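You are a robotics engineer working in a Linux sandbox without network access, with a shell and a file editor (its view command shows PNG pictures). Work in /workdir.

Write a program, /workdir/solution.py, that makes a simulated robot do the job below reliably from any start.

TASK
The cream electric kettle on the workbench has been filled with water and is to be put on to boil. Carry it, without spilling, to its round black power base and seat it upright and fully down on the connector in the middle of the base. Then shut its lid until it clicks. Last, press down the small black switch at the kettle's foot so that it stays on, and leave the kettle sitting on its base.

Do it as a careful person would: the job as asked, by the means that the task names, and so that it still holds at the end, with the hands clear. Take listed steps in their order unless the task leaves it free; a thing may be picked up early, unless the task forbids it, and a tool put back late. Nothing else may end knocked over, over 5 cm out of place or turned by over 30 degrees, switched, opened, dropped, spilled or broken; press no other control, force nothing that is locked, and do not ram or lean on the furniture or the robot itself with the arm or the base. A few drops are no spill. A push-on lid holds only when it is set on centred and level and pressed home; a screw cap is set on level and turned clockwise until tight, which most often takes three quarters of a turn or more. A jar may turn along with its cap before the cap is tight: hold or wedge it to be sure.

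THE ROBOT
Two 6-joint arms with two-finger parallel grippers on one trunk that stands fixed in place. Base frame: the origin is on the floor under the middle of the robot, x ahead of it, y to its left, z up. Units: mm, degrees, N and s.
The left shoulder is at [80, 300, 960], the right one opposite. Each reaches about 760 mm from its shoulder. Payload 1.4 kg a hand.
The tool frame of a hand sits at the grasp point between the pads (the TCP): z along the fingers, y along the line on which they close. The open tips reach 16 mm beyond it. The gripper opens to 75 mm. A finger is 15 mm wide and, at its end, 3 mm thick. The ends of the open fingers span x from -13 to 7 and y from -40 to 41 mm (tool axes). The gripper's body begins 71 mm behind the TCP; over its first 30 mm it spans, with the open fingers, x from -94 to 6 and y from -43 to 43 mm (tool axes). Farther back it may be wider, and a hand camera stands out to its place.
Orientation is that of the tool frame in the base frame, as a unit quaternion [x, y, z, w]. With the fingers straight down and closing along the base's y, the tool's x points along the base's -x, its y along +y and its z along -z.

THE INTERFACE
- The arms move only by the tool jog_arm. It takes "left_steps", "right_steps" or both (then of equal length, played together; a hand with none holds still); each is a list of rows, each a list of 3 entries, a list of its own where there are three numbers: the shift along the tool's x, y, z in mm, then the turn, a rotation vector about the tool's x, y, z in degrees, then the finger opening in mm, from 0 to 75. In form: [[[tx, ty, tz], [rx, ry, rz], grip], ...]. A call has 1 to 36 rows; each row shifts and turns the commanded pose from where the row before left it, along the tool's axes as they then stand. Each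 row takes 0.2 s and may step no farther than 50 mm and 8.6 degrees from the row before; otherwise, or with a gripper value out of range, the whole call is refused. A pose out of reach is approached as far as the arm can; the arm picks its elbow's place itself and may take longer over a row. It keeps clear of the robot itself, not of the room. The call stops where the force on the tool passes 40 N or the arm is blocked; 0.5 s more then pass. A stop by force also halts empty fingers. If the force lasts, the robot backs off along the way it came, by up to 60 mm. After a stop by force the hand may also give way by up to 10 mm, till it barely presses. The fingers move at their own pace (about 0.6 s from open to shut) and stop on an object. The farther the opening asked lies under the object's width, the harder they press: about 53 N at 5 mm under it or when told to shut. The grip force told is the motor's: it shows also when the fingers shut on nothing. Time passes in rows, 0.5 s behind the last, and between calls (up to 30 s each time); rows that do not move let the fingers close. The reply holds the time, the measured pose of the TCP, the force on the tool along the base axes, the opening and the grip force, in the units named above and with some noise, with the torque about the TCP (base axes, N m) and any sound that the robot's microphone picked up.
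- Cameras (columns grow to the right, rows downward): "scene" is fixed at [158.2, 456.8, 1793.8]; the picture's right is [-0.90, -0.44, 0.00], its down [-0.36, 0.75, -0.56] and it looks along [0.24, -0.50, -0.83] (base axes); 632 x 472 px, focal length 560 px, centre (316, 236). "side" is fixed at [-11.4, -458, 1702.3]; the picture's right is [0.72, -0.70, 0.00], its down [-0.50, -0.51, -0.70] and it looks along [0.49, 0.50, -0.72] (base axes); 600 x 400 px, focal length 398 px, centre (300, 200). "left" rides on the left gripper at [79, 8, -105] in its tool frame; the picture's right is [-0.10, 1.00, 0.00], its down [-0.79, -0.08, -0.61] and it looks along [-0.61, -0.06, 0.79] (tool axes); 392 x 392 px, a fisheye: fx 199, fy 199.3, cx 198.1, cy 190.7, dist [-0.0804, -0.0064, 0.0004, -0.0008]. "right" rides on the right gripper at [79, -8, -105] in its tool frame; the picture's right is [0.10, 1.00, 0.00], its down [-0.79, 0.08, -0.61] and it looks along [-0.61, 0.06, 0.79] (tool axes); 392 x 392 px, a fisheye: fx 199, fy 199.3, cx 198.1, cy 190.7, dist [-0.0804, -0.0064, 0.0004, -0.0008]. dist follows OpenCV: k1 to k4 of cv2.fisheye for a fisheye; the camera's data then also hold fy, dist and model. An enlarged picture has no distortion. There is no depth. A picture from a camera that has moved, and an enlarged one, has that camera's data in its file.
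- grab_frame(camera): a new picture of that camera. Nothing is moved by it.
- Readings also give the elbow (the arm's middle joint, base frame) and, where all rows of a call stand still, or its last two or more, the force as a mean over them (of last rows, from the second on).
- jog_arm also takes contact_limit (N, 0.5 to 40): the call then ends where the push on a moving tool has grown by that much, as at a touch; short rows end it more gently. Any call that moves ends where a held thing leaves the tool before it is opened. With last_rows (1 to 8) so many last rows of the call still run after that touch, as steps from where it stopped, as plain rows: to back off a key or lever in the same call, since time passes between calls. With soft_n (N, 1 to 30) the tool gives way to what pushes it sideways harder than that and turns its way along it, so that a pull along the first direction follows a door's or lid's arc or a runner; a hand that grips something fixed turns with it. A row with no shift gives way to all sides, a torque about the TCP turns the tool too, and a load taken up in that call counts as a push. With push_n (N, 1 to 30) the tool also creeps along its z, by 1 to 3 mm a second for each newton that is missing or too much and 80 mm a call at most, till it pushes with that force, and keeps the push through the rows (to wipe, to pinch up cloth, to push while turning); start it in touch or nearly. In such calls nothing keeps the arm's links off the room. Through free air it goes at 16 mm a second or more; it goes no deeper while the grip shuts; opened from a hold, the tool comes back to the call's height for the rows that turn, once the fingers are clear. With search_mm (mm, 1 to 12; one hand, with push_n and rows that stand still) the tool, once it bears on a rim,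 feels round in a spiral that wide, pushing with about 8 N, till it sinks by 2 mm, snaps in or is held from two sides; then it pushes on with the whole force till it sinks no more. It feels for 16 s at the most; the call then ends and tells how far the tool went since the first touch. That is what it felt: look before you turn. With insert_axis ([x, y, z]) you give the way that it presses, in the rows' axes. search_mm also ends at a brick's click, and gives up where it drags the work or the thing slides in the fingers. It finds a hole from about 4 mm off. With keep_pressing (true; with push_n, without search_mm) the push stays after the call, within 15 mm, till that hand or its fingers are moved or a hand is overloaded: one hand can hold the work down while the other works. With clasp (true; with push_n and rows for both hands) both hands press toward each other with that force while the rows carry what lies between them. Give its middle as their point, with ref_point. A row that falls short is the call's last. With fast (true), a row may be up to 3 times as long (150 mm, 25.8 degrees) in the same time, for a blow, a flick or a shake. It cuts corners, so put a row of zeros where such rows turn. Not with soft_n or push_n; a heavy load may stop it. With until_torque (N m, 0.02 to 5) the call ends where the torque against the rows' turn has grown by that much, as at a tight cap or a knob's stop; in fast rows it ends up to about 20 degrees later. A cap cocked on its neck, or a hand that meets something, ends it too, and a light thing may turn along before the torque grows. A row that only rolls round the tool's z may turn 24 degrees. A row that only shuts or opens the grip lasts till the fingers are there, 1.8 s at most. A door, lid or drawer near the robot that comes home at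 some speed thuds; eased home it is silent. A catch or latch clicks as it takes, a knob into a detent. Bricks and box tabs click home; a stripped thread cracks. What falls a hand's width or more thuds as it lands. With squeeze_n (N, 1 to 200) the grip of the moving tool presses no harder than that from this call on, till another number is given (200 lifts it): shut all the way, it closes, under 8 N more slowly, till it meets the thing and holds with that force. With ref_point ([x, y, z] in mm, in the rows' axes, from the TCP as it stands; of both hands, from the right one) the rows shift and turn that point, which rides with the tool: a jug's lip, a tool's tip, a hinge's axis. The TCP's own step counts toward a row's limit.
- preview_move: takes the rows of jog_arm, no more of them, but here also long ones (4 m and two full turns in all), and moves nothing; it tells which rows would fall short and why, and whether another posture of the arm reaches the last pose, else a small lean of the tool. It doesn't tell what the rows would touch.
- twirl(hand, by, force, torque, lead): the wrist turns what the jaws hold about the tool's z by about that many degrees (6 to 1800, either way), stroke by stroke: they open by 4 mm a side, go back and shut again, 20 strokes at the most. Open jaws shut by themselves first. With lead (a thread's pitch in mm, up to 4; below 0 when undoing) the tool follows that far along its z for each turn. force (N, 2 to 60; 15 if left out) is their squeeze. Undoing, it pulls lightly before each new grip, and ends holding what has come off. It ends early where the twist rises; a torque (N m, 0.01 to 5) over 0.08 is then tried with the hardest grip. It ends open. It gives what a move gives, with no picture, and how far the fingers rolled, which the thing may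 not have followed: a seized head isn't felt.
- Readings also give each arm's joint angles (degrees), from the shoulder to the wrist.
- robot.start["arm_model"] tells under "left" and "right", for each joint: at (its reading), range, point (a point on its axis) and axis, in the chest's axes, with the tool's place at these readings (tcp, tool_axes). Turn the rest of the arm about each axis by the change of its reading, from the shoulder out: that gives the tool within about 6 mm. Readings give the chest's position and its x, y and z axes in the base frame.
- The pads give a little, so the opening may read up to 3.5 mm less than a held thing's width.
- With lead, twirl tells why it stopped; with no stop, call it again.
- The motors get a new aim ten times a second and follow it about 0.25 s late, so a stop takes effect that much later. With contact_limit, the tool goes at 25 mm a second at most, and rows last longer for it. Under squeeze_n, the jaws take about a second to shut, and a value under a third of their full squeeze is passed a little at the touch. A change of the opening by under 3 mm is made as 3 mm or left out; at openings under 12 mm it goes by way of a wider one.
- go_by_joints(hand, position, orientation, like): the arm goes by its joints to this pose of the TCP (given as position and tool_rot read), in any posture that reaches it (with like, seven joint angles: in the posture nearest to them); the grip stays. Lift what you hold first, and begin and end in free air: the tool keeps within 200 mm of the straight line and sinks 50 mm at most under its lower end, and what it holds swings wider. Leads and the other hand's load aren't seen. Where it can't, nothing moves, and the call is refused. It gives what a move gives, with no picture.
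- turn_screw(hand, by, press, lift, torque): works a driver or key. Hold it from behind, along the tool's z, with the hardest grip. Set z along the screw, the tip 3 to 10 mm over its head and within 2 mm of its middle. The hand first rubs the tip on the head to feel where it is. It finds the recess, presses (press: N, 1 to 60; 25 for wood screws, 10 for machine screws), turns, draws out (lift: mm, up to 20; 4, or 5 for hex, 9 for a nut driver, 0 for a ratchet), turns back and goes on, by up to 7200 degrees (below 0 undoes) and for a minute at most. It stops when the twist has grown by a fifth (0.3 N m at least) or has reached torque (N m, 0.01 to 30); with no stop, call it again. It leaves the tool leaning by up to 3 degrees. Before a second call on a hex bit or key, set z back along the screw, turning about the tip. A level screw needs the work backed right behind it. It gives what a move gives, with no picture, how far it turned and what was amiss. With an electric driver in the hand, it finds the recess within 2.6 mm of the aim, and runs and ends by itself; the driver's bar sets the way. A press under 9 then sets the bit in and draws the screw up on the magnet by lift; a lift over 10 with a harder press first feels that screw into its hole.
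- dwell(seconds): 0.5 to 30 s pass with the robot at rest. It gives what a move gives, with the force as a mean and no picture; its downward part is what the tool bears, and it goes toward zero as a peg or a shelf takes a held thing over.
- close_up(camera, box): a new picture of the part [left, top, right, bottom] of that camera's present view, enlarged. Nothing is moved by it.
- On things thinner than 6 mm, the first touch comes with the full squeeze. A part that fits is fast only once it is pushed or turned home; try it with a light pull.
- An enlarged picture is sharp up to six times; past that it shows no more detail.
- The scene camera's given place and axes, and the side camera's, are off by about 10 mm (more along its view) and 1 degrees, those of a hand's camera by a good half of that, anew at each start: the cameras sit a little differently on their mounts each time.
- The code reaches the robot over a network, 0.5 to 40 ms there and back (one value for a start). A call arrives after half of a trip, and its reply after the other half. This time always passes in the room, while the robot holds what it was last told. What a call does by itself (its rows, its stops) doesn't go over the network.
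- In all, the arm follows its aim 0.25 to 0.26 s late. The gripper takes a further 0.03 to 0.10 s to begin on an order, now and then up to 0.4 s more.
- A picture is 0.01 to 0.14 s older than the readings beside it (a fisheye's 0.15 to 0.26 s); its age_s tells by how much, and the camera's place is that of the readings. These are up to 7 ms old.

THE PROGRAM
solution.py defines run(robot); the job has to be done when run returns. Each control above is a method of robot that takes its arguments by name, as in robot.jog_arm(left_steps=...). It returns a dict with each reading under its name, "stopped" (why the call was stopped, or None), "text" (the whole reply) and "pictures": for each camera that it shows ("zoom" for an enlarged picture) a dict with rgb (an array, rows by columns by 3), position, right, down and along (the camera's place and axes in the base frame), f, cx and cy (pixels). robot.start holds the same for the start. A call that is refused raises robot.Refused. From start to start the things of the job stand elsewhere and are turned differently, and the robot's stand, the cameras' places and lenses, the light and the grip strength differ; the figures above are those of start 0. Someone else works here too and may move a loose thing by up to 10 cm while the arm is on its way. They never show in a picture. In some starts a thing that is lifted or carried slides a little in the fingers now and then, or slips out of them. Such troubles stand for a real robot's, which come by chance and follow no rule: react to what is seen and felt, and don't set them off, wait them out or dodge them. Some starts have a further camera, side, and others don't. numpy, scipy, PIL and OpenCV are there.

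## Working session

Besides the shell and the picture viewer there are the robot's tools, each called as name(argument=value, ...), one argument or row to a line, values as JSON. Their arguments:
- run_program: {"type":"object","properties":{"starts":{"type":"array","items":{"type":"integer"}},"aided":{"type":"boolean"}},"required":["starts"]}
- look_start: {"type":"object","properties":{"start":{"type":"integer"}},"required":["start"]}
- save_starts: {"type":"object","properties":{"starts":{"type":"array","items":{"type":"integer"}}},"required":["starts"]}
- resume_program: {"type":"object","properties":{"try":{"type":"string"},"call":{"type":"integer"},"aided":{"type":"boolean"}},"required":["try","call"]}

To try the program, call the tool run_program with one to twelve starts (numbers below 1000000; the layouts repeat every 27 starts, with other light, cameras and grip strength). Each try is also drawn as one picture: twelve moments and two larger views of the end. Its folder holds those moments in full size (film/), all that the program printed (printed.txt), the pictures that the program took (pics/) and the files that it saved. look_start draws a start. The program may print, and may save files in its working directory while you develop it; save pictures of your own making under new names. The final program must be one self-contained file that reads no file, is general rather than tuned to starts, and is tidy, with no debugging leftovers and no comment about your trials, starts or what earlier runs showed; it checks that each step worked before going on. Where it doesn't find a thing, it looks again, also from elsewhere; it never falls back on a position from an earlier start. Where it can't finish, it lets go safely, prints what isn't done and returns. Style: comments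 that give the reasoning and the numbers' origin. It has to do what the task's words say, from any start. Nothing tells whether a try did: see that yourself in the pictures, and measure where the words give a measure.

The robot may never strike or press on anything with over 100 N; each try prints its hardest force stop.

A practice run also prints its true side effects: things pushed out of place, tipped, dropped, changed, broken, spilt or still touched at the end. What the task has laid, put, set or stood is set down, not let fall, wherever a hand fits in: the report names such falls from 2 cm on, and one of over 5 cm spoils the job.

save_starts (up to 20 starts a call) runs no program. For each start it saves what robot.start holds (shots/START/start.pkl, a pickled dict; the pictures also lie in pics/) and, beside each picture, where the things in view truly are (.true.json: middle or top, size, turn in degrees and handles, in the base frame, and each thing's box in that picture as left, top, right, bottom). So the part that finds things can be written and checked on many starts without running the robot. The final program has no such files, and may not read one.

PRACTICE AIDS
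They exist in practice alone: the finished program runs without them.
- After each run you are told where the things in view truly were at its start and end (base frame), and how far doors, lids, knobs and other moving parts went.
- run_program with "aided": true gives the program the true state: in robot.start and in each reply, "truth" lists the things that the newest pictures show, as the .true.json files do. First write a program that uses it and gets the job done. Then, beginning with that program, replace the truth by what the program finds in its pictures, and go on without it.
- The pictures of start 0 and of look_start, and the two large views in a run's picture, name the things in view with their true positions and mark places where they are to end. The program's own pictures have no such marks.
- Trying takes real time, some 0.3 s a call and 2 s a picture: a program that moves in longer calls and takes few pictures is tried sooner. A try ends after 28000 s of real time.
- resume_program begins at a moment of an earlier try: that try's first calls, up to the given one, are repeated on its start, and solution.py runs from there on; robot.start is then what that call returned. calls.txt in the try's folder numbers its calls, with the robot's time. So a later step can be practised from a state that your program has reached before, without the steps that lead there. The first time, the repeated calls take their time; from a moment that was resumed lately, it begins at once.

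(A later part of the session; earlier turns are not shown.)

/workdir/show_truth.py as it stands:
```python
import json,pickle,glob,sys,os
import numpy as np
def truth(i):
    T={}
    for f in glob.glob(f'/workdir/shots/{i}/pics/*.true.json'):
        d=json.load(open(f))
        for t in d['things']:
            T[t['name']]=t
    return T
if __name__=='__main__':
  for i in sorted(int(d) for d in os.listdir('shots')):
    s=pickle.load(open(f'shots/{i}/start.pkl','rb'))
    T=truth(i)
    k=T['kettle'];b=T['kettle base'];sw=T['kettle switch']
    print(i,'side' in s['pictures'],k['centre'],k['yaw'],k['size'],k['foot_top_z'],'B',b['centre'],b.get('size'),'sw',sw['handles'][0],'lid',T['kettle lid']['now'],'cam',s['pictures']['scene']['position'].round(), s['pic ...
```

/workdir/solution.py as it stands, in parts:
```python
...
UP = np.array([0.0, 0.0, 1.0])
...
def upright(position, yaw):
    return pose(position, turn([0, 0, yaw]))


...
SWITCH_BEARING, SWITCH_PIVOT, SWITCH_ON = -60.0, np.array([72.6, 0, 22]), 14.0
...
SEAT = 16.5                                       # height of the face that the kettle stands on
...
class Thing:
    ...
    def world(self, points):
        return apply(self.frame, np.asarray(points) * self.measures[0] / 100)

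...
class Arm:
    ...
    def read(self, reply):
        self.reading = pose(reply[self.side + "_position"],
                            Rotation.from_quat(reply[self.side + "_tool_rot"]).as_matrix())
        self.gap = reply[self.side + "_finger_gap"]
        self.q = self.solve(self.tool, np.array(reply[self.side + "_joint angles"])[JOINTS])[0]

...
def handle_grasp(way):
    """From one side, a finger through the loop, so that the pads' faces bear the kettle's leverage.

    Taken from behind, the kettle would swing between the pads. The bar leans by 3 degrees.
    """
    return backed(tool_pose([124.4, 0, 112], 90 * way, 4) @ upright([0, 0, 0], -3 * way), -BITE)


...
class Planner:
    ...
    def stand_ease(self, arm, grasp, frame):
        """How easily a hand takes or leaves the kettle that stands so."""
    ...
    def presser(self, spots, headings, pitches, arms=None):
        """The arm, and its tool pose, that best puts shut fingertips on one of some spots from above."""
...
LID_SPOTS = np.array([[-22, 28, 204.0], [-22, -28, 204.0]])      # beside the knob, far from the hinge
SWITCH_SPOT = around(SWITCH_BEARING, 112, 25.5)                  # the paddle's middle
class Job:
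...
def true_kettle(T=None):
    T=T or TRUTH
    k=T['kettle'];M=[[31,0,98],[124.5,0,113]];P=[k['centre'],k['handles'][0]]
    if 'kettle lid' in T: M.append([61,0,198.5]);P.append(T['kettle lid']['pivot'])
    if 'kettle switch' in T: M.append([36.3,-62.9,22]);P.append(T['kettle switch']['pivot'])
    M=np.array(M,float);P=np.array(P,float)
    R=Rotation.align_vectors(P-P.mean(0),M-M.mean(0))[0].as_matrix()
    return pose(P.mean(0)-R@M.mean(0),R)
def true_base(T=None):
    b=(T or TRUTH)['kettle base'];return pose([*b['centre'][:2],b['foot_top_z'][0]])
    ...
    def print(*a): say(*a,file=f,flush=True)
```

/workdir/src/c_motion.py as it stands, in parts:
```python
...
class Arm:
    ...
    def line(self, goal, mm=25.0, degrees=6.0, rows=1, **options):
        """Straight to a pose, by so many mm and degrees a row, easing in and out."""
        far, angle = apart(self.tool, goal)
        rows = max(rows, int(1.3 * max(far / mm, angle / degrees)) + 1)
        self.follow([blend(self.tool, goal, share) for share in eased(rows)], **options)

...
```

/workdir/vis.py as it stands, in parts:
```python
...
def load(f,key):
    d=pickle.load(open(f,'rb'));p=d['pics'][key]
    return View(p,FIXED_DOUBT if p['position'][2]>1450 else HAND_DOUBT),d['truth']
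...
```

View /workdir/runs/015_start9/film.png

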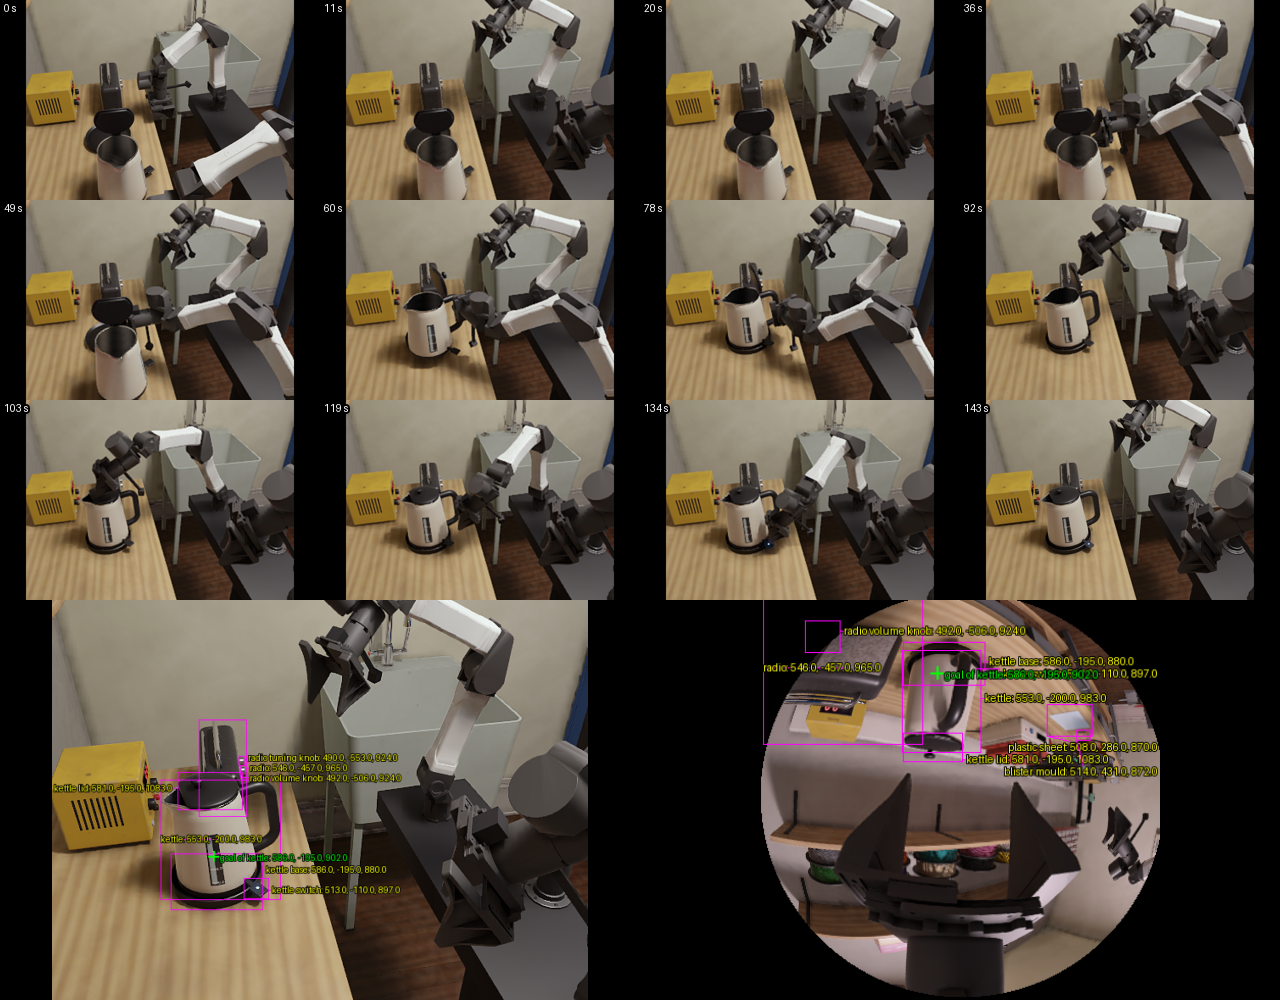

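```bash
cd /workdir && sed -e 's/ tr \[[^]]*\]//' -e 's/  */ /g' runs/015_start9/debug.txt | cut -c1-260
```

```text
 . 2.0 l p [ 373. 300. 1002.] e [-0.4 -0.4 1.8] [-0.1 -0.2 0. ] W 0 F -1.9 gap 74.9/0 | TRUE K-B [-22.2 267.8 -0.1] yaw -93 ax [-0.1 -0. ] B [ 586. -195. 869.] lid 81.9 sw -0.0
 . 5.3 l p [ 330. 280. 1182.] e [0.1 0.2 2.3] [ 0.3 -0.7 -0.1] W 0 F -0.8 gap 74.9/0 | TRUE K-B [-22.2 267.8 -0.1] yaw -93 ax [-0.1 -0. ] B [ 586. -195. 869.] lid 81.9 sw -0.0
 mount left 0.63 [ 86.6 5.6 -105.2]
 . 7.3 r p [ 286. -302. 997.] e [-0.5 -0.2 2.4] [ 0.2 -0.3 0. ] W 0 F -0.9 gap 74.9/0 | TRUE K-B [-22.2 267.8 -0.1] yaw -93 ax [-0.1 -0. ] B [ 586. -195. 869.] lid 81.9 sw -0.0
 . 10.6 r p [ 330. -281. 1181.] e [ 0. -1. 1.1] [-0.2 -0.2 -0.1] W 0 F -1.8 gap 74.9/0 | TRUE K-B [-22.2 267.8 -0.1] yaw -93 ax [-0.1 -0. ] B [ 586. -195. 869.] lid 81.9 sw -0.0
 mount right 0.62 [ 82.9 -8.3 -103. ]
 search [(13.1, [538.0, 72.0]), (13.1, [562.0, 48.0]), (13.0, [570.0, 88.0]), (12.3, [586.0, 104.0]), (12.2, [610.0, 128.0])]
 search [(8.5, [586.0, -176.0]), (7.3, [562.0, -160.0]), (9.0, [562.0, -192.0]), (8.9, [570.0, -176.0]), (7.3, [554.0, -160.0])]
 L1 0.9s le:.60/.62 ri:.54/.62 sc:.55/.51 si:.56/.47 K-B [-20. 268. -0.6] yaw -93 ax [ 0. -0.] B [ 583. -197. 862.] m [99.7 81.5 0. ] l [-4. 8. 6.] [-0.8 -2.5 0.5] | TRUE K-B [-22.2 267.8 -0.1] yaw -93 ax [-0.1 -0. ] B [ 586. -195. 869.] lid 81.9 sw -0.0
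PLAN takes [46.2 -1. 25.1 -1. ] puts [[50.0, -170.0], [-1.0, 140.0], [-1.0, 140.0], [26.0, 150.0]] -> 46.2 left A [ 583. -197. 878.] -170
 route right 2 -64.1
 . 23.6 r p [ 309. -319. 1112.] e [-0.1 -0.2 -1. ] [-0. 0.4 0.1] W 0 F 2.0 gap 74.9/0 | TRUE K-B [-22.2 267.8 -0.1] yaw -93 ax [-0.1 -0. ] B [ 586. -195. 869.] lid 81.9 sw -0.0
 route left 3 3.5
 . 30.0 l p [ 418. -75. 1048.] e [-2.1 -0.6 -4.5] [ 0.5 0.5 -0. ] W 0 F 2.6 gap 52.1/0 | TRUE K-B [-22.2 267.8 -0.1] yaw -93 ax [-0.1 -0. ] B [ 586. -195. 869.] lid 81.9 sw -0.0
 L2 0.6s le:.58 ri:.52 sc:.54 si:.57 K-B [-19.1 269.2 -0.6] yaw -93 ax [ 0. -0.] B [ 583. -197. 862.] m [99.7 81.5 0. ] l [-15. 1. 4.] [ 0.9 -2.4 -2.8] | TRUE K-B [-22.2 267.8 -0.1] yaw -93 ax [-0.1 -0. ] B [ 586. -195. 869.] lid 81.9 sw -0.0
 route left 2 0.0
 . 32.5 l p [497. -47. 990.] e [1.6 0.4 2.8] [-0.6 -0.3 -0.1] W 0 F 2.0 gap 52.1/0 | TRUE K-B [-22.2 267.8 -0.1] yaw -93 ax [-0.1 -0. ] B [ 586. -195. 869.] lid 81.9 sw -0.0
 L3 0.6s le:.55 ri:.51 sc:.54 si:.57 K-B [-19.7 269.5 -0.5] yaw -93 ax [-0. -0.] B [ 583. -197. 862.] m [99.7 81.5 0. ] l [-16. -0. 5.] [ 1.1 -2.9 -2.5] | TRUE K-B [-22.2 267.8 -0.1] yaw -93 ax [-0.1 -0. ] B [ 586. -195. 869.] lid 81.9 sw -0.0
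 route left 2 0.7
 . 34.5 l p [508. -48. 974.] e [-1.4 0.2 -2. ] [0.6 0.3 0. ] W 0 F 1.2 gap 52.1/0 | TRUE K-B [-22.2 267.8 -0.1] yaw -93 ax [-0.1 -0. ] B [ 586. -195. 869.] lid 81.9 sw -0.0
 L4 0.5s le:.55 ri:.50 sc:.54 si:.56 K-B [-19.9 269.3 -0.5] yaw -93 ax [-0. -0.] B [ 583. -197. 862.] m [99.7 81.5 0. ] l [-17. -1. 5.] [ 1.2 -3.1 -2.6] | TRUE K-B [-22.2 267.8 -0.1] yaw -93 ax [-0.1 -0. ] B [ 586. -195. 869.] lid 81.9 sw -0.0
 . 36.3 l p [519. -50. 976.] e [-0.1 -0.7 0.6] [-0.1 -0.3 -0.2] W 0 F 1.0 gap 52.1/0 | TRUE K-B [-22.2 267.8 -0.1] yaw -93 ax [-0.1 -0. ] B [ 586. -195. 869.] lid 81.9 sw -0.0
 . 38.3 l p [561. -50. 972.] e [ 0.1 1.3 -0.4] [ 0.5 -0.1 0.1] W 0 F 1.8 gap 52.1/0 | TRUE K-B [-22.2 267.8 -0.1] yaw -93 ax [-0.1 -0. ] B [ 586. -195. 869.] lid 81.9 sw -0.0
 L5 0.5s le:.64 ri:.47 sc:.52 si:.56 K-B [-20. 268.9 -0.5] yaw -93 ax [-0. -0.] B [ 583. -197. 862.] m [99.7 81.5 0. ] l [-18. -3. 5.] [ 1.7 -3.3 -2.1] | TRUE K-B [-22.2 267.8 -0.1] yaw -93 ax [-0.1 -0. ] B [ 586. -195. 869.] lid 81.9 sw -0.0
 . 40.1 l p [571. -52. 973.] e [0.2 0.6 0.7] [ 0. -0.1 -0.1] W 0 F 0.2 gap 52.1/0 | TRUE K-B [-22.2 267.8 -0.1] yaw -93 ax [-0.1 -0. ] B [ 586. -195. 869.] lid 81.9 sw -0.0
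 L6 0.5s le:.62 ri:.48 sc:.51 si:.56 K-B [-20.2 268.8 -0.5] yaw -93 ax [-0. -0.] B [ 583. -197. 862.] m [99.7 81.5 0. ] l [-17. -3. 5.] [ 1.8 -3.1 -2. ] | TRUE K-B [-22.2 267.8 -0.1] yaw -93 ax [-0.1 -0. ] B [ 586. -195. 869.] lid 81.9 sw -0.0
 . 41.7 l p [572. -52. 973.] e [0.1 0.2 0.6] [-0.1 0. -0.1] W 0 F -0.2 gap 52.1/0 | TRUE K-B [-22.2 267.8 -0.1] yaw -93 ax [-0.1 -0. ] B [ 586. -195. 869.] lid 81.9 sw -0.0
 . 43.0 l p [572. -52. 973.] e [-0. 0.1 0.6] [-0.2 -0.1 0.1] W 0 F 0.7 gap 20.3/59 | TRUE K-B [-22.2 267.8 -0.1] yaw -93 ax [-0.1 -0. ] B [ 586. -195. 869.] lid 81.9 sw 0.0
 L7 0.6s le:.54 ri:.50 sc:.52 si:.57 K-B [-19.5 269.1 0.6] yaw -93 ax [-0.1 -0.3] B [ 583. -197. 862.] m [99.7 81.5 0. ] l [-18. -3. 5.] [ 1.8 -3.1 -1.8] | TRUE K-B [-22.2 267.8 -0.1] yaw -93 ax [-0.1 -0. ] B [ 586. -195. 869.] lid 81.9 sw 0.0
 angle 1 [(82.0, 0.45), (3, 0.12)]
 . 46.5 l p [572. -50. 977.] e [0.5 2. 3.4] [ 0.3 -0.3 0.5] W 14 F -13.7 gap 20.3/58 | TRUE K-B [-22.6 269.6 1. ] yaw -92 ax [-0.1 -0.5] B [ 586. -195. 869.] lid 81.8 sw 0.0
 . 48.8 l p [ 573. -48. 1012.] e [1.1 3.5 0.7] [ 1. -0.1 0.4] W 14 F -17.5 gap 20.3/59 | TRUE K-B [-23.6 270.7 36.9] yaw -93 ax [ 0.5 -1.1] B [ 586. -195. 869.] lid 81.9 sw 0.0
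 L8 0.8s le:.51/.59 ri:.51/.59 sc:.55/.50 si:.57/.52 K-B [-21.2 271.1 37.3] yaw -93 ax [ 0.3 -1.4] B [ 584. -195. 862.] m [99.7 82. 0. ] l [-17. -5. 1.] [ 1.3 -2.8 -1.4] | TRUE K-B [-23.6 270.7 36.9] yaw -93 ax [ 0.5 -1.1] B [ 586. -195. 869.] lid 81.9 sw 0.0
 angle 1 [(82.0, 0.48), (3, 0.09)]
 . 54.2 l p [ 498. -108. 1015.] e [-1. -0.7 3. ] [-0.5 -0.7 -0.2] W 14 F -15.4 gap 19.9/59 | TRUE K-B [-20.2 197.5 39.9] yaw -134 ax [ 1.3 -3. ] B [ 586. -195. 869.] lid 81.9 sw 0.0
 L9 0.8s le:.56/.56 ri:.54/.55 sc:.59/.52 si:.62/.49 K-B [-18.3 197.8 39.8] yaw -134 ax [ 0.9 -2.9] B [ 585. -196. 862.] m [99.7 82. 0. ] l [-17. -2. -1.] [ 1. -1.9 0.1] | TRUE K-B [-20.2 197.5 39.9] yaw -134 ax [ 1.3 -3. ] B [ 586. -195. 869.] lid 81.9 sw 0.0
 angle 1 [(82.0, 0.49), (3, 0.19)]
 . 56.3 l p [ 496. -99. 1013.] e [-0.3 -0. -2.7] [ 0.7 0.6 -0.2] W 14 F -14.0 gap 19.9/59 | TRUE K-B [-20.6 198.4 36.1] yaw -134 ax [ 0.6 -0.5] B [ 586. -195. 869.] lid 81.9 sw 0.0
 . 60.0 l p [ 465. -169. 1022.] e [-0.7 -0.9 6.3] [-0.9 -1. -0.2] W 14 F -13.7 gap 20.3/59 | TRUE K-B [-5.2 82.3 43.7] yaw -164 ax [-0.9 -0.2] B [ 586. -195. 869.] lid 81.9 sw 0.0
 L10 1.0s le:.55/.53 ri:.43/.57 sc:.58/.63 si:.61/.66 K-B [-3.9 83.1 42.8] yaw -164 ax [-1.2 -0.2] B [ 585. -197. 862.] m [99.7 82. 0. ] l [-15. 1. -4.] [-0.1 -1.2 0.5] | TRUE K-B [-5.2 82.3 43.7] yaw -164 ax [-0.9 -0.2] B [ 586. -195. 869.] lid 81.9 sw 0.0
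 angle 1 [(82.0, 0.43), (3, 0.23)]
 . 64.2 l p [ 470. -237. 1017.] e [0.9 0.6 1.5] [ 0.2 -0.1 -0. ] W 14 F -14.2 gap 20.3/59 | TRUE K-B [-0.4 -0.1 38.4] yaw -171 ax [ 0.2 -0.6] B [ 586. -195. 869.] lid 81.9 sw 0.0
 L11 0.9s le:.57/- ri:.38/.63 sc:.56/.61 si:.55/.63 K-B [ 0.9 0.1 36.1] yaw -170 ax [-0.2 -0.5] B [ 585. -197. 862.] m [99.7 82. 0. ] l [-17. -0. -8.] [ 0.8 -0.2 0.8] | TRUE K-B [-0.4 -0.1 38.4] yaw -171 ax [ 0.2 -0.6] B [ 586. -195. 869.] lid 81.9 sw 0.0
 angle 1 [(82.0, 0.41), (3, 0.21)]
 . 66.5 l p [ 468. -238. 1005.] e [ 0.1 -0.6 -0.7] [0.1 0.3 0.1] W 14 F -9.8 gap 20.3/59 | TRUE K-B [-1.3 0.6 28.9] yaw -170 ax [ 0.4 -0.1] B [ 586. -195. 869.] lid 81.9 sw 0.0
 L12 1.0s le:.58/- ri:.38/.63 sc:.56/.61 si:.56/.62 K-B [-0.7 -0. 25.5] yaw -170 ax [ 0.4 -0.2] B [ 585. -198. 862.] m [99.7 82. -0. ] l [-17. 0. -9.] [ 0.9 -0.1 0.9] | TRUE K-B [-1.3 0.6 28.9] yaw -170 ax [ 0.4 -0.1] B [ 586. -195. 869.] lid 81.9 sw 0.0
 angle 1 [(82.0, 0.41), (3, 0.18)]
 . 69.4 l p [ 465. -237. 990.] e [-1.5 -0.4 -0.1] [ 0.1 -0. -0.3] W 14 F -9.8 gap 20.3/59 | TRUE K-B [-2. -0. 16.2] yaw -170 ax [-0. 0.1] B [ 586. -195. 869.] lid 81.8 sw 0.0
 . 72.6 l p [ 463. -236. 983.] e [-2. 1.3 -7.1] [ 1. 1. -0.4] W 0 F -0.2 gap 19.9/59 | TRUE K-B [-2. 0. 15.9] yaw -170 ax [-0. 0.] B [ 586. -195. 869.] lid 81.8 sw 0.0
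 L13 0.8s le:.61/- ri:.47/.63 sc:.60/.59 si:.62/.63 K-B [-1.7 0.5 12.7] yaw -170 ax [-0.2 -0.1] B [ 585. -198. 862.] m [99.7 82. -0. ] l [-17. 1. -2.] [ 1. -1.1 1.6] | TRUE K-B [-2. 0. 15.9] yaw -170 ax [-0. 0.] B [ 586. -195. 869.] lid 81.8 sw 0.0
 angle 1 [(82.0, 0.42), (3, 0.2)]
 . 75.3 l p [ 464. -236. 989.] e [-2.4 1.3 -7.5] [ 1. 0.9 -0.5] W 0 F 1.0 gap 52.1/0 | TRUE K-B [-2. 0. 15.9] yaw -170 ax [-0. 0.] B [ 586. -195. 869.] lid 81.8 sw 0.0
 . 77.9 l p [ 452. -173. 987.] e [-0. 1.4 -4.7] [0.2 0.5 0.1] W 0 F -0.8 gap 52.1/0 | TRUE K-B [-2. 0. 15.9] yaw -170 ax [-0. 0.] B [ 586. -195. 869.] lid 81.8 sw 0.0
 L14 1.2s le:.57/- ri:.53/.60 sc:.61/.59 si:.62/.62 K-B [-1. 0.1 12.9] yaw -170 ax [-0.2 0.1] B [ 584. -198. 862.] m [99.7 82. -0. ] l [-15. 1. -0.] [ 0.8 -1.3 1.4] | TRUE K-B [-2. 0. 15.9] yaw -170 ax [-0. 0.] B [ 586. -195. 869.] lid 81.8 sw 0.0
PRESSER right room gap heading pitch [ 20.6 21.9 165. 35. ]
 route left 3 0.3
 . 85.1 l p [ 328. 280. 1185.] e [-1.7 -0.5 5.4] [ 0.4 -1.4 -0.1] W 0 F -0.7 gap 52.1/0 | TRUE K-B [-2. 0. 15.9] yaw -170 ax [-0. 0.] B [ 586. -195. 869.] lid 81.8 sw 0.0
 angle 1 [(82, 0.42), (90, 0.19), (58, 0.18), (66, 0.18), (2, 0.16)]
 route right 2 0.0
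 . 89.2 r p [ 467. -187. 1170.] e [ 2.4 0.7 -2.4] [ 0.3 -0.1 -0. ] W 0 F -2.8 gap 0.0/45 | TRUE K-B [-2. 0. 15.9] yaw -170 ax [-0. 0.] B [ 586. -195. 869.] lid 81.8 sw 0.0
 L15 0.9s le:.50/.56 ri:.58/.64 sc:.65/.59 si:.66/.62 K-B [-1.1 1. 13.1] yaw -170 ax [-0.1 -0.2] B [ 583. -199. 862.] m [99.7 82. -0. ] l [-10. 5. 2.] [-1.3 -3.1 0.5] | TRUE K-B [-2. 0. 15.9] yaw -170 ax [-0. 0.] B [ 586. -195. 869.] lid 81.8 sw 0.0
 . 92.1 r p [ 501. -182. 1168.] e [ 0.6 -0.2 0.4] [ 0.5 -0.2 0. ] W 0 F -5.0 gap 0.0/45 | TRUE K-B [-2. 0. 15.9] yaw -170 ax [-0. 0.] B [ 586. -195. 869.] lid 81.8 sw 0.0
 . 97.4 r p [ 584. -167. 1114.] e [0.2 0.5 2. ] [ 0.4 0.1 -0.2] W 0 F 2.7 gap 0.0/45 | TRUE K-B [-2. 0. 15.9] yaw -170 ax [-0. 0.] B [ 586. -195. 869.] lid 2.9 sw 0.0
 L16 1.1s le:.44/.56 ri:.38/- sc:.67/.60 si:.68/.61 K-B [-1.1 1.6 13.6] yaw -170 ax [-0.1 -0.2] B [ 583. -198. 862.] m [99.7 82. -0. ] l [-10. 4. 1.] [-1.3 -3. 0.5] | TRUE K-B [-2. 0. 15.9] yaw -170 ax [-0. 0.] B [ 586. -195. 869.] lid 2.9 sw 0.0
 angle 1 [(2, 0.46), (10, 0.17), (66, 0.15), (74, 0.13), (18, 0.12)]
 . 100.1 r p [ 584. -166. 1100.] e [-1.2 0.2 -6.9] [-0.5 1. 0. ] W 0 F 0.8 gap 0.0/45 | TRUE K-B [-2. 0. 15.9] yaw -170 ax [-0. 0.] B [ 586. -195. 869.] lid 2.9 sw 0.0
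 . 101.0 r p [ 587. -164. 1114.] e [2. 1.8 6.8] [ 0.5 -1.2 -0.1] W 0 F -1.7 gap 0.0/45 | TRUE K-B [-2. 0. 15.9] yaw -170 ax [-0. 0.] B [ 586. -195. 869.] lid 2.9 sw 0.0
 . 102.0 r p [ 583. -167. 1108.] e [-1.8 -1. 1. ] [-0.1 0.4 -0.2] W 0 F 1.8 gap 0.0/46 | TRUE K-B [-2. 0. 15.9] yaw -170 ax [-0. 0.] B [ 586. -195. 869.] lid 2.9 sw 0.0
 . 103.3 r p [ 594. -164. 1098.] e [5.6 1.8 8. ] [ 0.7 -2.1 -0. ] W -3 F 5.7 gap 0.0/45 | TRUE K-B [-2. 0. 15.9] yaw -170 ax [-0. 0.] B [ 586. -195. 869.] lid 2.4 sw 0.0
 . 104.6 r p [ 593. -164. 1097.] e [4.6 1.1 7. ] [ 0.6 -1.8 -0. ] W -5 F 4.2 gap 0.0/45 | TRUE K-B [-2. 0. 15.9] yaw -170 ax [-0. 0.] B [ 586. -195. 869.] lid 2.2 sw 0.0
 . 106.0 r p [ 592. -164. 1096.] e [4.4 1.3 6.1] [ 0.5 -1.7 -0.2] W -7 F 6.4 gap 0.0/45 | TRUE K-B [-2. 0. 15.9] yaw -170 ax [-0. 0.] B [ 586. -195. 869.] lid 2.0 sw 0.0
 . 107.3 r p [ 592. -165. 1094.] e [3.8 0.6 4.4] [ 0.3 -1.3 -0.1] W -9 F 6.9 gap 0.0/45 | TRUE K-B [-2. 0. 15.9] yaw -170 ax [-0. 0.] B [ 586. -195. 869.] lid 1.8 sw 0.0
 . 108.6 r p [ 593. -164. 1091.] e [4.8 1. 0.5] [ 0.3 -1. 0. ] W -11 F 7.4 gap 0.0/46 | TRUE K-B [-2. 0. 15.9] yaw -170 ax [-0. 0.] B [ 586. -195. 869.] lid -0.0 sw 0.0 heard: click
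 . 110.4 r p [ 591. -166. 1096.] e [ 3.4 -0.4 5.7] [ 0.5 -1.3 -0.4] W 0 F -2.3 gap 0.0/45 | TRUE K-B [-2. 0. 15.9] yaw -170 ax [-0. 0.] B [ 586. -195. 869.] lid -0.0 sw 0.0
 . 112.7 r p [ 556. -163. 1157.] e [ 0.5 -0.3 -1. ] [ 0.2 -0.1 0.2] W 0 F -4.6 gap 0.0/46 | TRUE K-B [-2. 0. 15.9] yaw -170 ax [-0. 0.] B [ 586. -195. 869.] lid -0.0 sw 0.0
 L17 0.9s le:.51/.56 ri:.58/- sc:.64/.58 si:.63/.59 K-B [-0.6 2.2 14. ] yaw -170 ax [-0.2 -0.5] B [ 582. -198. 862.] m [99.7 0. -0. ] l [-10. 4. 1.] [-1.3 -3. 0.5] | TRUE K-B [-2. 0. 15.9] yaw -170 ax [-0. 0.] B [ 586. -195. 869.] lid -0.0 sw 0.0
 angle 1 [(0, 0.54), (1, 0.5), (-1, 0.44), (-2, 0.38), (2, 0.36)]
PRESSER right room gap heading pitch [ 56.1 34.3 165. 40. ]
 route right 3 -4.1
 . 119.2 r p [ 463. -104. 975.] e [0.7 1.9 3.9] [ 0.2 -0.2 -0.4] W 0 F 0.8 gap 0.0/45 | TRUE K-B [-2. 0. 15.9] yaw -170 ax [-0. 0.] B [ 586. -195. 869.] lid -0.0 sw 0.0
 L18 0.9s le:.53/.58 ri:.53/.56 sc:.60/.56 si:.59/.58 K-B [-0.6 1.4 12.9] yaw -170 ax [-0.2 -0.8] B [ 583. -197. 862.] m [99.7 0. -0. ] l [-10. 4. 1.] [-1.4 -3. 0.5] | TRUE K-B [-2. 0. 15.9] yaw -170 ax [-0. 0.] B [ 586. -195. 869.] lid -0.0 sw 0.0
 . 122.6 r p [ 505. -109. 930.] e [ 4.1 0.9 -0.7] [-0. -0.1 -0.3] W 0 F -0.6 gap 0.0/46 | TRUE K-B [-2. 0. 15.9] yaw -170 ax [-0. 0.] B [ 586. -195. 869.] lid -0.0 sw 0.0
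 . 123.5 r p [ 501. -109. 931.] e [-0.3 0.6 0. ] [ 0. -0.2 0.4] W 0 F 1.2 gap 0.0/45 | TRUE K-B [-2. 0. 15.9] yaw -170 ax [-0. 0.] B [ 586. -195. 869.] lid -0.0 sw 0.0
 L19 0.9s le:.52/.56 ri:.58/.45 sc:.57/.59 si:.56/.58 K-B [-0.6 1.5 13.5] yaw -170 ax [-0.2 -0.6] B [ 583. -197. 862.] m [99.7 0. 0. ] l [-10. 5. 2.] [-1.4 -3. 0.5] | TRUE K-B [-2. 0. 15.9] yaw -170 ax [-0. 0.] B [ 586. -195. 869.] lid -0.0 sw 0.0
 . 125.7 r p [ 502. -110. 924.] e [ 0.5 -0.1 2.2] [ 0.2 -0.1 -0.1] W 0 F 2.2 gap 0.0/45 | TRUE K-B [-2. 0. 15.9] yaw -170 ax [-0. 0.] B [ 586. -195. 869.] lid -0.0 sw 0.0
 . 126.6 r p [ 502. -110. 921.] e [ 0.5 -1. -0.9] [-0.2 0.2 -0.1] W 0 F 2.2 gap 0.0/45 | TRUE K-B [-2. 0. 15.9] yaw -170 ax [-0. 0.] B [ 586. -195. 869.] lid -0.0 sw 0.0
 angle 2 [(0, 0.33), (14.0, 0.13)]
 . 128.0 r p [ 502. -110. 917.] e [ 0.3 -0.3 3.6] [ 0.3 -0.2 0.2] W -3 F 4.4 gap 0.0/46 | TRUE K-B [-2. 0. 15.9] yaw -170 ax [-0. 0.] B [ 586. -195. 869.] lid -0.0 sw 0.3
 . 129.3 r p [ 502. -110. 916.] e [ 0.2 -0.2 2.7] [ 0.3 -0.2 0.1] W -5 F 5.1 gap 0.0/46 | TRUE K-B [-2. 0. 15.9] yaw -170 ax [-0. 0.] B [ 586. -195. 869.] lid -0.0 sw 0.6
 . 130.7 r p [ 501. -110. 915.] e [-0.4 -0.2 1.7] [0.3 0. 0.3] W -7 F 8.2 gap 0.0/45 | TRUE K-B [-2. 0. 15.9] yaw -170 ax [-0. 0.] B [ 586. -195. 869.] lid -0.0 sw 1.4
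 . 132.0 r p [ 496. -113. 906.] e [-5.4 -3.2 -7.8] [-0.6 1.9 0.4] W -9 F 7.5 gap 0.0/46 | TRUE K-B [-1.7 0.1 16.2] yaw -170 ax [-0.3 0. ] B [ 586. -195. 869.] lid -0.0 sw 14.0 heard: click
 . 133.7 r p [ 499. -111. 910.] e [-2.3 -1.4 -3.6] [-0.2 0.8 -0.1] W 0 F -0.9 gap 0.0/45 | TRUE K-B [-2. 0. 15.9] yaw -170 ax [-0. 0.] B [ 586. -195. 869.] lid -0.0 sw 14.0
 . 135.7 r p [ 480. -107. 960.] e [1.4 0.8 2.3] [ 0.4 -0.1 -0.2] W 0 F -1.2 gap 0.0/46 | TRUE K-B [-2. 0. 15.9] yaw -170 ax [-0. 0.] B [ 586. -195. 869.] lid -0.0 sw 14.0
 L20 0.9s le:.54/.54 ri:.48/.51 sc:.56/.56 si:.54/.59 K-B [-0.8 1.6 13.6] yaw -170 ax [-0.2 -0.6] B [ 583. -197. 862.] m [99.7 0. -0. ] l [-10. 5. 2.] [-1.4 -3. 0.6] | TRUE K-B [-2. 0. 15.9] yaw -170 ax [-0. 0.] B [ 586. -195. 869.] lid -0.0 sw 14.0
 angle 2 [(14.0, 0.31), (12, 0.25), (16, 0.24), (10, 0.12), (4, 0.07)]
 route left 2 -70.1
 . 138.4 l p [ 332. 281. 1177.] e [ 1.9 1.5 -3.1] [0. 0.9 0.2] W 0 F -3.7 gap 74.9/0 | TRUE K-B [-2. 0. 15.9] yaw -170 ax [-0. 0.] B [ 586. -195. 869.] lid -0.0 sw 14.0
 route right 3 3.1
 . 142.6 r p [ 329. -281. 1181.] e [-0.5 -1. 1. ] [-0.2 -0.2 -0. ] W 0 F -1.4 gap 74.5/0 | TRUE K-B [-2. 0. 15.9] yaw -170 ax [-0. 0.] B [ 586. -195. 869.] lid -0.0 sw 14.0
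 L21 0.9s le:.52/.55 ri:.60/.63 sc:.63/.57 si:.62/.59 K-B [-0.8 0.5 12.6] yaw -170 ax [-0.2 -0.5] B [ 583. -196. 862.] m [99.7 0. 14. ] l [-9. 5. 1.] [-1.9 -2.8 0.6] | TRUE K-B [-2. 0. 15.9] yaw -170 ax [-0. 0.] B [ 586. -195. 869.] lid -0.0 sw 14.0
```

```bash
cd /workdir && python3 show_truth.py | cut -c1-150 | awk 'NR<=27' && cat > t5.py <<'E'
exec(open('solution.py').read())
import types,sys
from show_truth import truth
for i in map(int,sys.argv[1:]):
    s=pickle.load(open(f'shots/{i}/start.pkl','rb'));T=truth(i);j=Job(types.SimpleNamespace(start=s));t=time.time()
    j.kettle.frame=true_kettle(T);j.base.frame=true_base(T);print(i,j.base.frame[:3,3])
    for yaw in range(130,211,10):
        seat=upright(j.base.world(SEAT*UP),yaw);j.kettle.frame=seat;P=[]
        DEBUG_PRESSER=lambda a,r:P.append(f'{a and a.side} {np.array(r).round()}')
        puts=[j.plan.stand_ease(a,handle_grasp(w),seat) for a in j.arms for w in (1,-1)]
        for args in ((LID_SPOTS, range(105, 256, 15), (5,15, 25, 35, 45)),([SWITCH_SPOT], np.arange(-90, 91, 15) + SWITCH_BEARING + 180, (25,30,35,40, 50))):
            try: j.plan.presser(*args)
            except Setback: pass
        print('   ',yaw,np.round(puts),*P)
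E
python3 t5.py 6 7 10 3 4
```

```text
0 True [517.0, 62.0, 961.0] -84.0 [219.0, 156.0, 196.0] [863.0, 1058.0] B [588.0, -180.0, 874.0] [179.0, 179.0, 23.0] sw [419.0, 25.0, 889.0] lid 81.9
1 True [567.0, -5.0, 951.0] 178.0 [219.0, 156.0, 196.0] [853.0, 1049.0] B [597.0, -229.0, 865.0] [179.0, 179.0, 23.0] sw [543.0, 96.0, 879.0] lid 81.9
2 True [636.0, 106.0, 951.0] -93.0 [219.0, 156.0, 196.0] [853.0, 1048.0] B [655.0, -137.0, 864.0] [179.0, 179.0, 23.0] sw [533.0, 86.0, 879.0] lid 81.
3 True [559.0, 81.0, 950.0] -98.0 [219.0, 156.0, 196.0] [852.0, 1047.0] B [678.0, -136.0, 863.0] [179.0, 179.0, 23.0] sw [456.0, 69.0, 878.0] lid 81.9
4 True [589.0, 139.0, 966.0] -84.0 [219.0, 156.0, 196.0] [868.0, 1064.0] B [673.0, -84.0, 879.0] [179.0, 179.0, 23.0] sw [491.0, 103.0, 894.0] lid 81.
5 True [504.0, 143.0, 963.0] -177.0 [219.0, 156.0, 196.0] [865.0, 1061.0] B [610.0, -71.0, 877.0] [179.0, 179.0, 23.0] sw [473.0, 242.0, 891.0] lid 81
6 True [572.0, 81.0, 967.0] 177.0 [219.0, 156.0, 196.0] [869.0, 1065.0] B [634.0, -167.0, 881.0] [179.0, 179.0, 23.0] sw [550.0, 183.0, 895.0] lid 81.
7 True [597.0, 53.0, 957.0] 176.0 [219.0, 156.0, 196.0] [859.0, 1055.0] B [676.0, -177.0, 871.0] [179.0, 179.0, 23.0] sw [578.0, 155.0, 885.0] lid 81.
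8 True [590.0, 24.0, 954.0] -94.0 [219.0, 156.0, 196.0] [856.0, 1052.0] B [623.0, -227.0, 867.0] [179.0, 179.0, 23.0] sw [488.0, 6.0, 882.0] lid 81.9 
9 True [562.0, 42.0, 967.0] -93.0 [219.0, 156.0, 196.0] [869.0, 1064.0] B [586.0, -195.0, 880.0] [179.0, 179.0, 23.0] sw [460.0, 20.0, 895.0] lid 81.9
10 True [622.0, 72.0, 964.0] 177.0 [219.0, 156.0, 196.0] [866.0, 1062.0] B [686.0, -153.0, 878.0] [179.0, 179.0, 23.0] sw [601.0, 174.0, 892.0] lid 81
11 True [546.0, 32.0, 954.0] -90.0 [219.0, 156.0, 196.0] [856.0, 1052.0] B [596.0, -199.0, 868.0] [179.0, 179.0, 23.0] sw [446.0, 5.0, 882.0] lid 81.9
12 True [462.0, 53.0, 963.0] -30.0 [219.0, 156.0, 196.0] [865.0, 1061.0] B [591.0, -224.0, 877.0] [179.0, 179.0, 23.0] sw [434.0, -47.0, 891.0] lid 81
13 True [501.0, 41.0, 952.0] -177.0 [219.0, 156.0, 196.0] [855.0, 1050.0] B [585.0, -199.0, 866.0] [179.0, 179.0, 23.0] sw [469.0, 140.0, 881.0] lid 8
14 True [455.0, 119.0, 948.0] 179.0 [219.0, 156.0, 196.0] [851.0, 1046.0] B [613.0, -96.0, 862.0] [179.0, 179.0, 23.0] sw [430.0, 220.0, 877.0] lid 81
15 True [584.0, 60.0, 959.0] -89.0 [219.0, 156.0, 196.0] [861.0, 1057.0] B [606.0, -155.0, 873.0] [179.0, 179.0, 23.0] sw [483.0, 31.0, 887.0] lid 81.
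16 True [592.0, 130.0, 965.0] -159.0 [219.0, 156.0, 196.0] [867.0, 1063.0] B [647.0, -75.0, 879.0] [179.0, 179.0, 23.0] sw [532.0, 215.0, 893.0] lid 8
17 True [557.0, 29.0, 959.0] -90.0 [219.0, 156.0, 196.0] [861.0, 1057.0] B [613.0, -220.0, 872.0] [179.0, 179.0, 23.0] sw [456.0, 3.0, 887.0] lid 81.9
18 True [487.0, 19.0, 948.0] -143.0 [219.0, 156.0, 196.0] [850.0, 1046.0] B [500.0, -245.0, 862.0] [179.0, 179.0, 23.0] sw [405.0, 83.0, 876.0] lid 81
19 True [570.0, 70.0, 959.0] -87.0 [219.0, 156.0, 196.0] [862.0, 1057.0] B [613.0, -172.0, 873.0] [179.0, 179.0, 23.0] sw [471.0, 38.0, 888.0] lid 81.
20 True [544.0, 72.0, 950.0] -152.0 [219.0, 156.0, 196.0] [852.0, 1048.0] B [592.0, -146.0, 864.0] [179.0, 179.0, 23.0] sw [473.0, 148.0, 878.0] lid 8
21 True [574.0, 98.0, 965.0] -90.0 [219.0, 156.0, 196.0] [867.0, 1063.0] B [618.0, -158.0, 879.0] [179.0, 179.0, 23.0] sw [474.0, 71.0, 893.0] lid 81.
22 True [559.0, 36.0, 960.0] -89.0 [219.0, 156.0, 196.0] [863.0, 1058.0] B [624.0, -186.0, 874.0] [179.0, 179.0, 23.0] sw [459.0, 7.0, 889.0] lid 81.9
23 True [547.0, 44.0, 961.0] -87.0 [219.0, 156.0, 196.0] [864.0, 1059.0] B [613.0, -208.0, 875.0] [179.0, 179.0, 23.0] sw [447.0, 11.0, 890.0] lid 81.
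24 True [620.0, 99.0, 953.0] -97.0 [219.0, 156.0, 196.0] [855.0, 1051.0] B [650.0, -151.0, 867.0] [179.0, 179.0, 23.0] sw [516.0, 85.0, 881.0] lid 81.
25 True [528.0, 18.0, 963.0] -86.0 [219.0, 156.0, 196.0] [865.0, 1061.0] B [607.0, -225.0, 877.0] [179.0, 179.0, 23.0] sw [429.0, -15.0, 891.0] lid 81
26 True [509.0, 40.0, 954.0] -170.0 [219.0, 156.0, 196.0] [856.0, 1052.0] B [529.0, -186.0, 868.0] [179.0, 179.0, 23.0] sw [466.0, 135.0, 882.0] lid 8
6 [ 634. -167.  869.]
    130 [-1. -1. -1. 28.] right [ 35.  21. 255.  25.] left [ 35.   3. 195.  25.]
    140 [-1. -1. -1. 28.] right [ 31.  21. 255.  25.] left [ 36.  16. 195.  30.]
    150 [-1. -1. -1. 30.] right [ 22.  21. 255.  25.] left [ 35.  29. 180.  35.]
    160 [-1. -1. -1. 18.] right [ 25.  19. 240.  25.] left [ 43.  29. 165.  35.]
    170 [18. -1. -1.  6.] right [ 27.  16. 225.  25.] right [ 49.  29. 180.  35.]
    180 [31. -1. -1. -1.] right [ 32.  14. 195.  25.] right [ 57.  29. 180.  35.]
    190 [45. -1. -1. -1.] right [ 29.  14. 195.  25.] right [ 62.  29. 180.  35.]
    200 [45. -1. -1. -1.] right [ 31.  14. 165.  25.] right [ 63.  29. 165.  35.]
    210 [37. -1. -5. -1.] right [ 21.  16. 135.  25.] right [ 59.  34. 165.  40.]
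7 [ 676. -177.  859.]
    130 [-1. -1. -1. 30.] right [ 31.  21. 255.  25.] None []
    140 [-1. -1. -1. 30.] right [ 23.  21. 255.  25.] right [ 42.   0. 210.  25.]
    150 [-1. -1. -1. 32.] right [ 24.  19. 240.  25.] right [ 33.  16. 195.  30.]
    160 [-1. -1. -1. 17.] right [ 25.  16. 225.  25.] right [ 43.  23. 195.  35.]
    170 [-1. -1. -1.  5.] right [ 27.  14. 195.  25.] right [ 45.  29. 180.  35.]
    180 [-1. -1. -1. -1.] right [ 24.  14. 195.  25.] right [ 54.  29. 180.  35.]
    190 [-1. -1. -1. -1.] right [ 38.   5. 210.  15.] right [ 60.  29. 180.  35.]
    200 [-1. -1. -1. -1.] right [ 22.  14. 165.  25.] right [ 63.  29. 180.  35.]
    210 [-1. -1. -0. -1.] right [ 26.  14. 165.  25.] right [ 65.  29. 165.  35.]
10 [ 686. -153.  866.]
    130 [-1. -1. -1. 33.] right [ 25.  21. 255.  25.] None []
    140 [-1. -1. -1. 32.] right [ 25.  19. 240.  25.] None []
    150 [-1. -1. -1. 35.] right [ 35.  17. 255.  15.] left [ 35.   3. 180.  25.]
    160 [-1. -1. -1. 20.] right [ 39.  14. 240.  15.] right [ 28.  23. 195.  35.]
    170 [-1. -1. -1.  8.] right [ 34.  10. 240.   5.] right [ 36.  29. 180.  35.]
    180 [-1. -1. -1. -1.] right [ 41.   5. 210.  15.] right [ 49.  29. 180.  35.]
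    190 [-1. -1. -1. -1.] right [ 21.   5. 210.  15.] right [ 55.  29. 180.  35.]
    200 [-1. -1. -1. -1.] right [ 33.   5. 150.  15.] right [ 59.  29. 180.  35.]
    210 [-1. -1. -3. -1.] right [ 24.  10. 120.   5.] right [ 61.  29. 165.  35.]
3 [ 678. -136.  852.]
    130 [-1. -1. -1. 30.] right [ 32.  21. 255.  25.] None []
    140 [-1. -1. -1. 29.] right [ 25.  21. 255.  25.] left [ 34.   3. 195.  25.]
    150 [-1. -1. -1. 31.] right [ 26.  19. 240.  25.] left [ 35.  16. 180.  30.]
    160 [-1. -1. -1. 23.] right [ 26.  16. 225.  25.] left [ 31.  29. 165.  35.]
    170 [-1. -1. -1.  9.] right [ 24.  14. 240.  15.] left [ 44.  29. 165.  35.]
    180 [26. -1. -1. -7.] right [ 22.  14. 195.  25.] right [ 50.  29. 180.  35.]
    190 [37. -1. -1. -1.] right [ 39.   5. 210.  15.] right [ 58.  29. 180.  35.]
    200 [37. -1. -1. -1.] right [ 40.   5. 150.  15.] right [ 62.  29. 180.  35.]
    210 [30. -1. -7. -1.] right [ 23.  14. 165.  25.] right [ 64.  29. 180.  35.]
4 [673. -84. 868.]
    130 [-1. -1. -1. 36.] right [ 25.  21. 255.  25.] left [ 34.   3. 195.  25.]
    140 [-1. -1. -1. 34.] right [ 24.  19. 240.  25.] left [ 40.  16. 195.  30.]
    150 [-1. -1. -1. 34.] right [ 41.  17. 255.  15.] left [ 38.  29. 180.  35.]
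    160 [-1. -1. -1. 29.] right [ 41.  14. 240.  15.] left [ 45.  29. 180.  35.]
    170 [ 8. -1. -1. 15.] right [ 12.  14. 240.  15.] left [ 49.  29. 165.  35.]
    180 [21. -1. -1.  2.] right [ 26.  10. 240.   5.] left [ 52.  29. 150.  35.]
    190 [35. -1. -1. -1.] right [ 31.   5. 210.  15.] left [ 53.  29. 135.  35.]
    200 [45. -1. -1. -1.] left [ 35.  10. 120.   5.] right [ 56.  29. 180.  35.]
    210 [46. -1. -1. -1.] left [ 36.  13. 105.   5.] right [ 59.  29. 180.  35.]
```

```bash
cd /workdir && cat > t6.py <<'E'
import numpy as np,cv2
from show_truth import truth
im=np.full((900,1500,3),255,np.uint8)
def P(p,o): return (int(o-p[1]*0.9),int(450-p[0]*0.9))
names=set()
for i in range(27):
    T=truth(i);b=np.array(T['kettle base']['centre']);k=T['kettle'];ka=np.array(k['centre'])-31*np.array([np.cos(np.radians(k['yaw'])),np.sin(np.radians(k['yaw'])),0])
    for n,t in T.items():
        if 'size' in t and len(t['size'])==3 and 'kettle' not in n:
            names.add((n,tuple(t['size'])))
            a=np.radians(t['yaw']);R=np.array([[np.cos(a),-np.sin(a)],[np.sin(a),np.cos(a)]])
            c=np.array([[1,1],[1,-1],[-1,-1],[-1,1]])*t['size'][:2]/2@R.T+t['centre'][:2]
            col=(0,0,255) if t['size'][2]>150 else (255,0,0) if t['size'][2]>50 else (200,200,200)
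            for ref,o in ((b,350),(ka,1100)):
                if o==350 and n!='radio' or o==1100 and n=='radio': continue
                cv2.polylines(im,[np.array([P(p-ref[:2],o) for p in c])],True,col,1)
                q=min(c,key=lambda p:np.linalg.norm(p-ref[:2]+[100,0]))
                if t['size'][2]>80: cv2.putText(im,str(i),P(q-ref[:2],o),0,0.4,(0,0,0))
    cv2.circle(im,P(ka-b,350),3,(0,150,0),-1)
cv2.circle(im,P([0,0],350),80,(0,0,0),2);cv2.circle(im,P([0,0],1100),70,(0,0,0),2)
for o in (350,1100):
  for g in range(-400,401,100): cv2.line(im,P([g,-300],o),P([g,300],o),(220,220,180));cv2.line(im,P([-400,g*.75//100*100],o),P([400,g*.75//100*100],o),(220,220,180))
cv2.imwrite('v/a.png',im);print(names)
E
python3 t6.py
```

```text
{('blister mould', (70.0, 44.0, 7.0)), ('radio', (260.0, 86.0, 192.0)), ('plastic sheet', (150.0, 120.0, 2.0)), ('filament spool', (200.0, 200.0, 65.0)), ('vacuum former', (240.0, 220.0, 92.0))}
```

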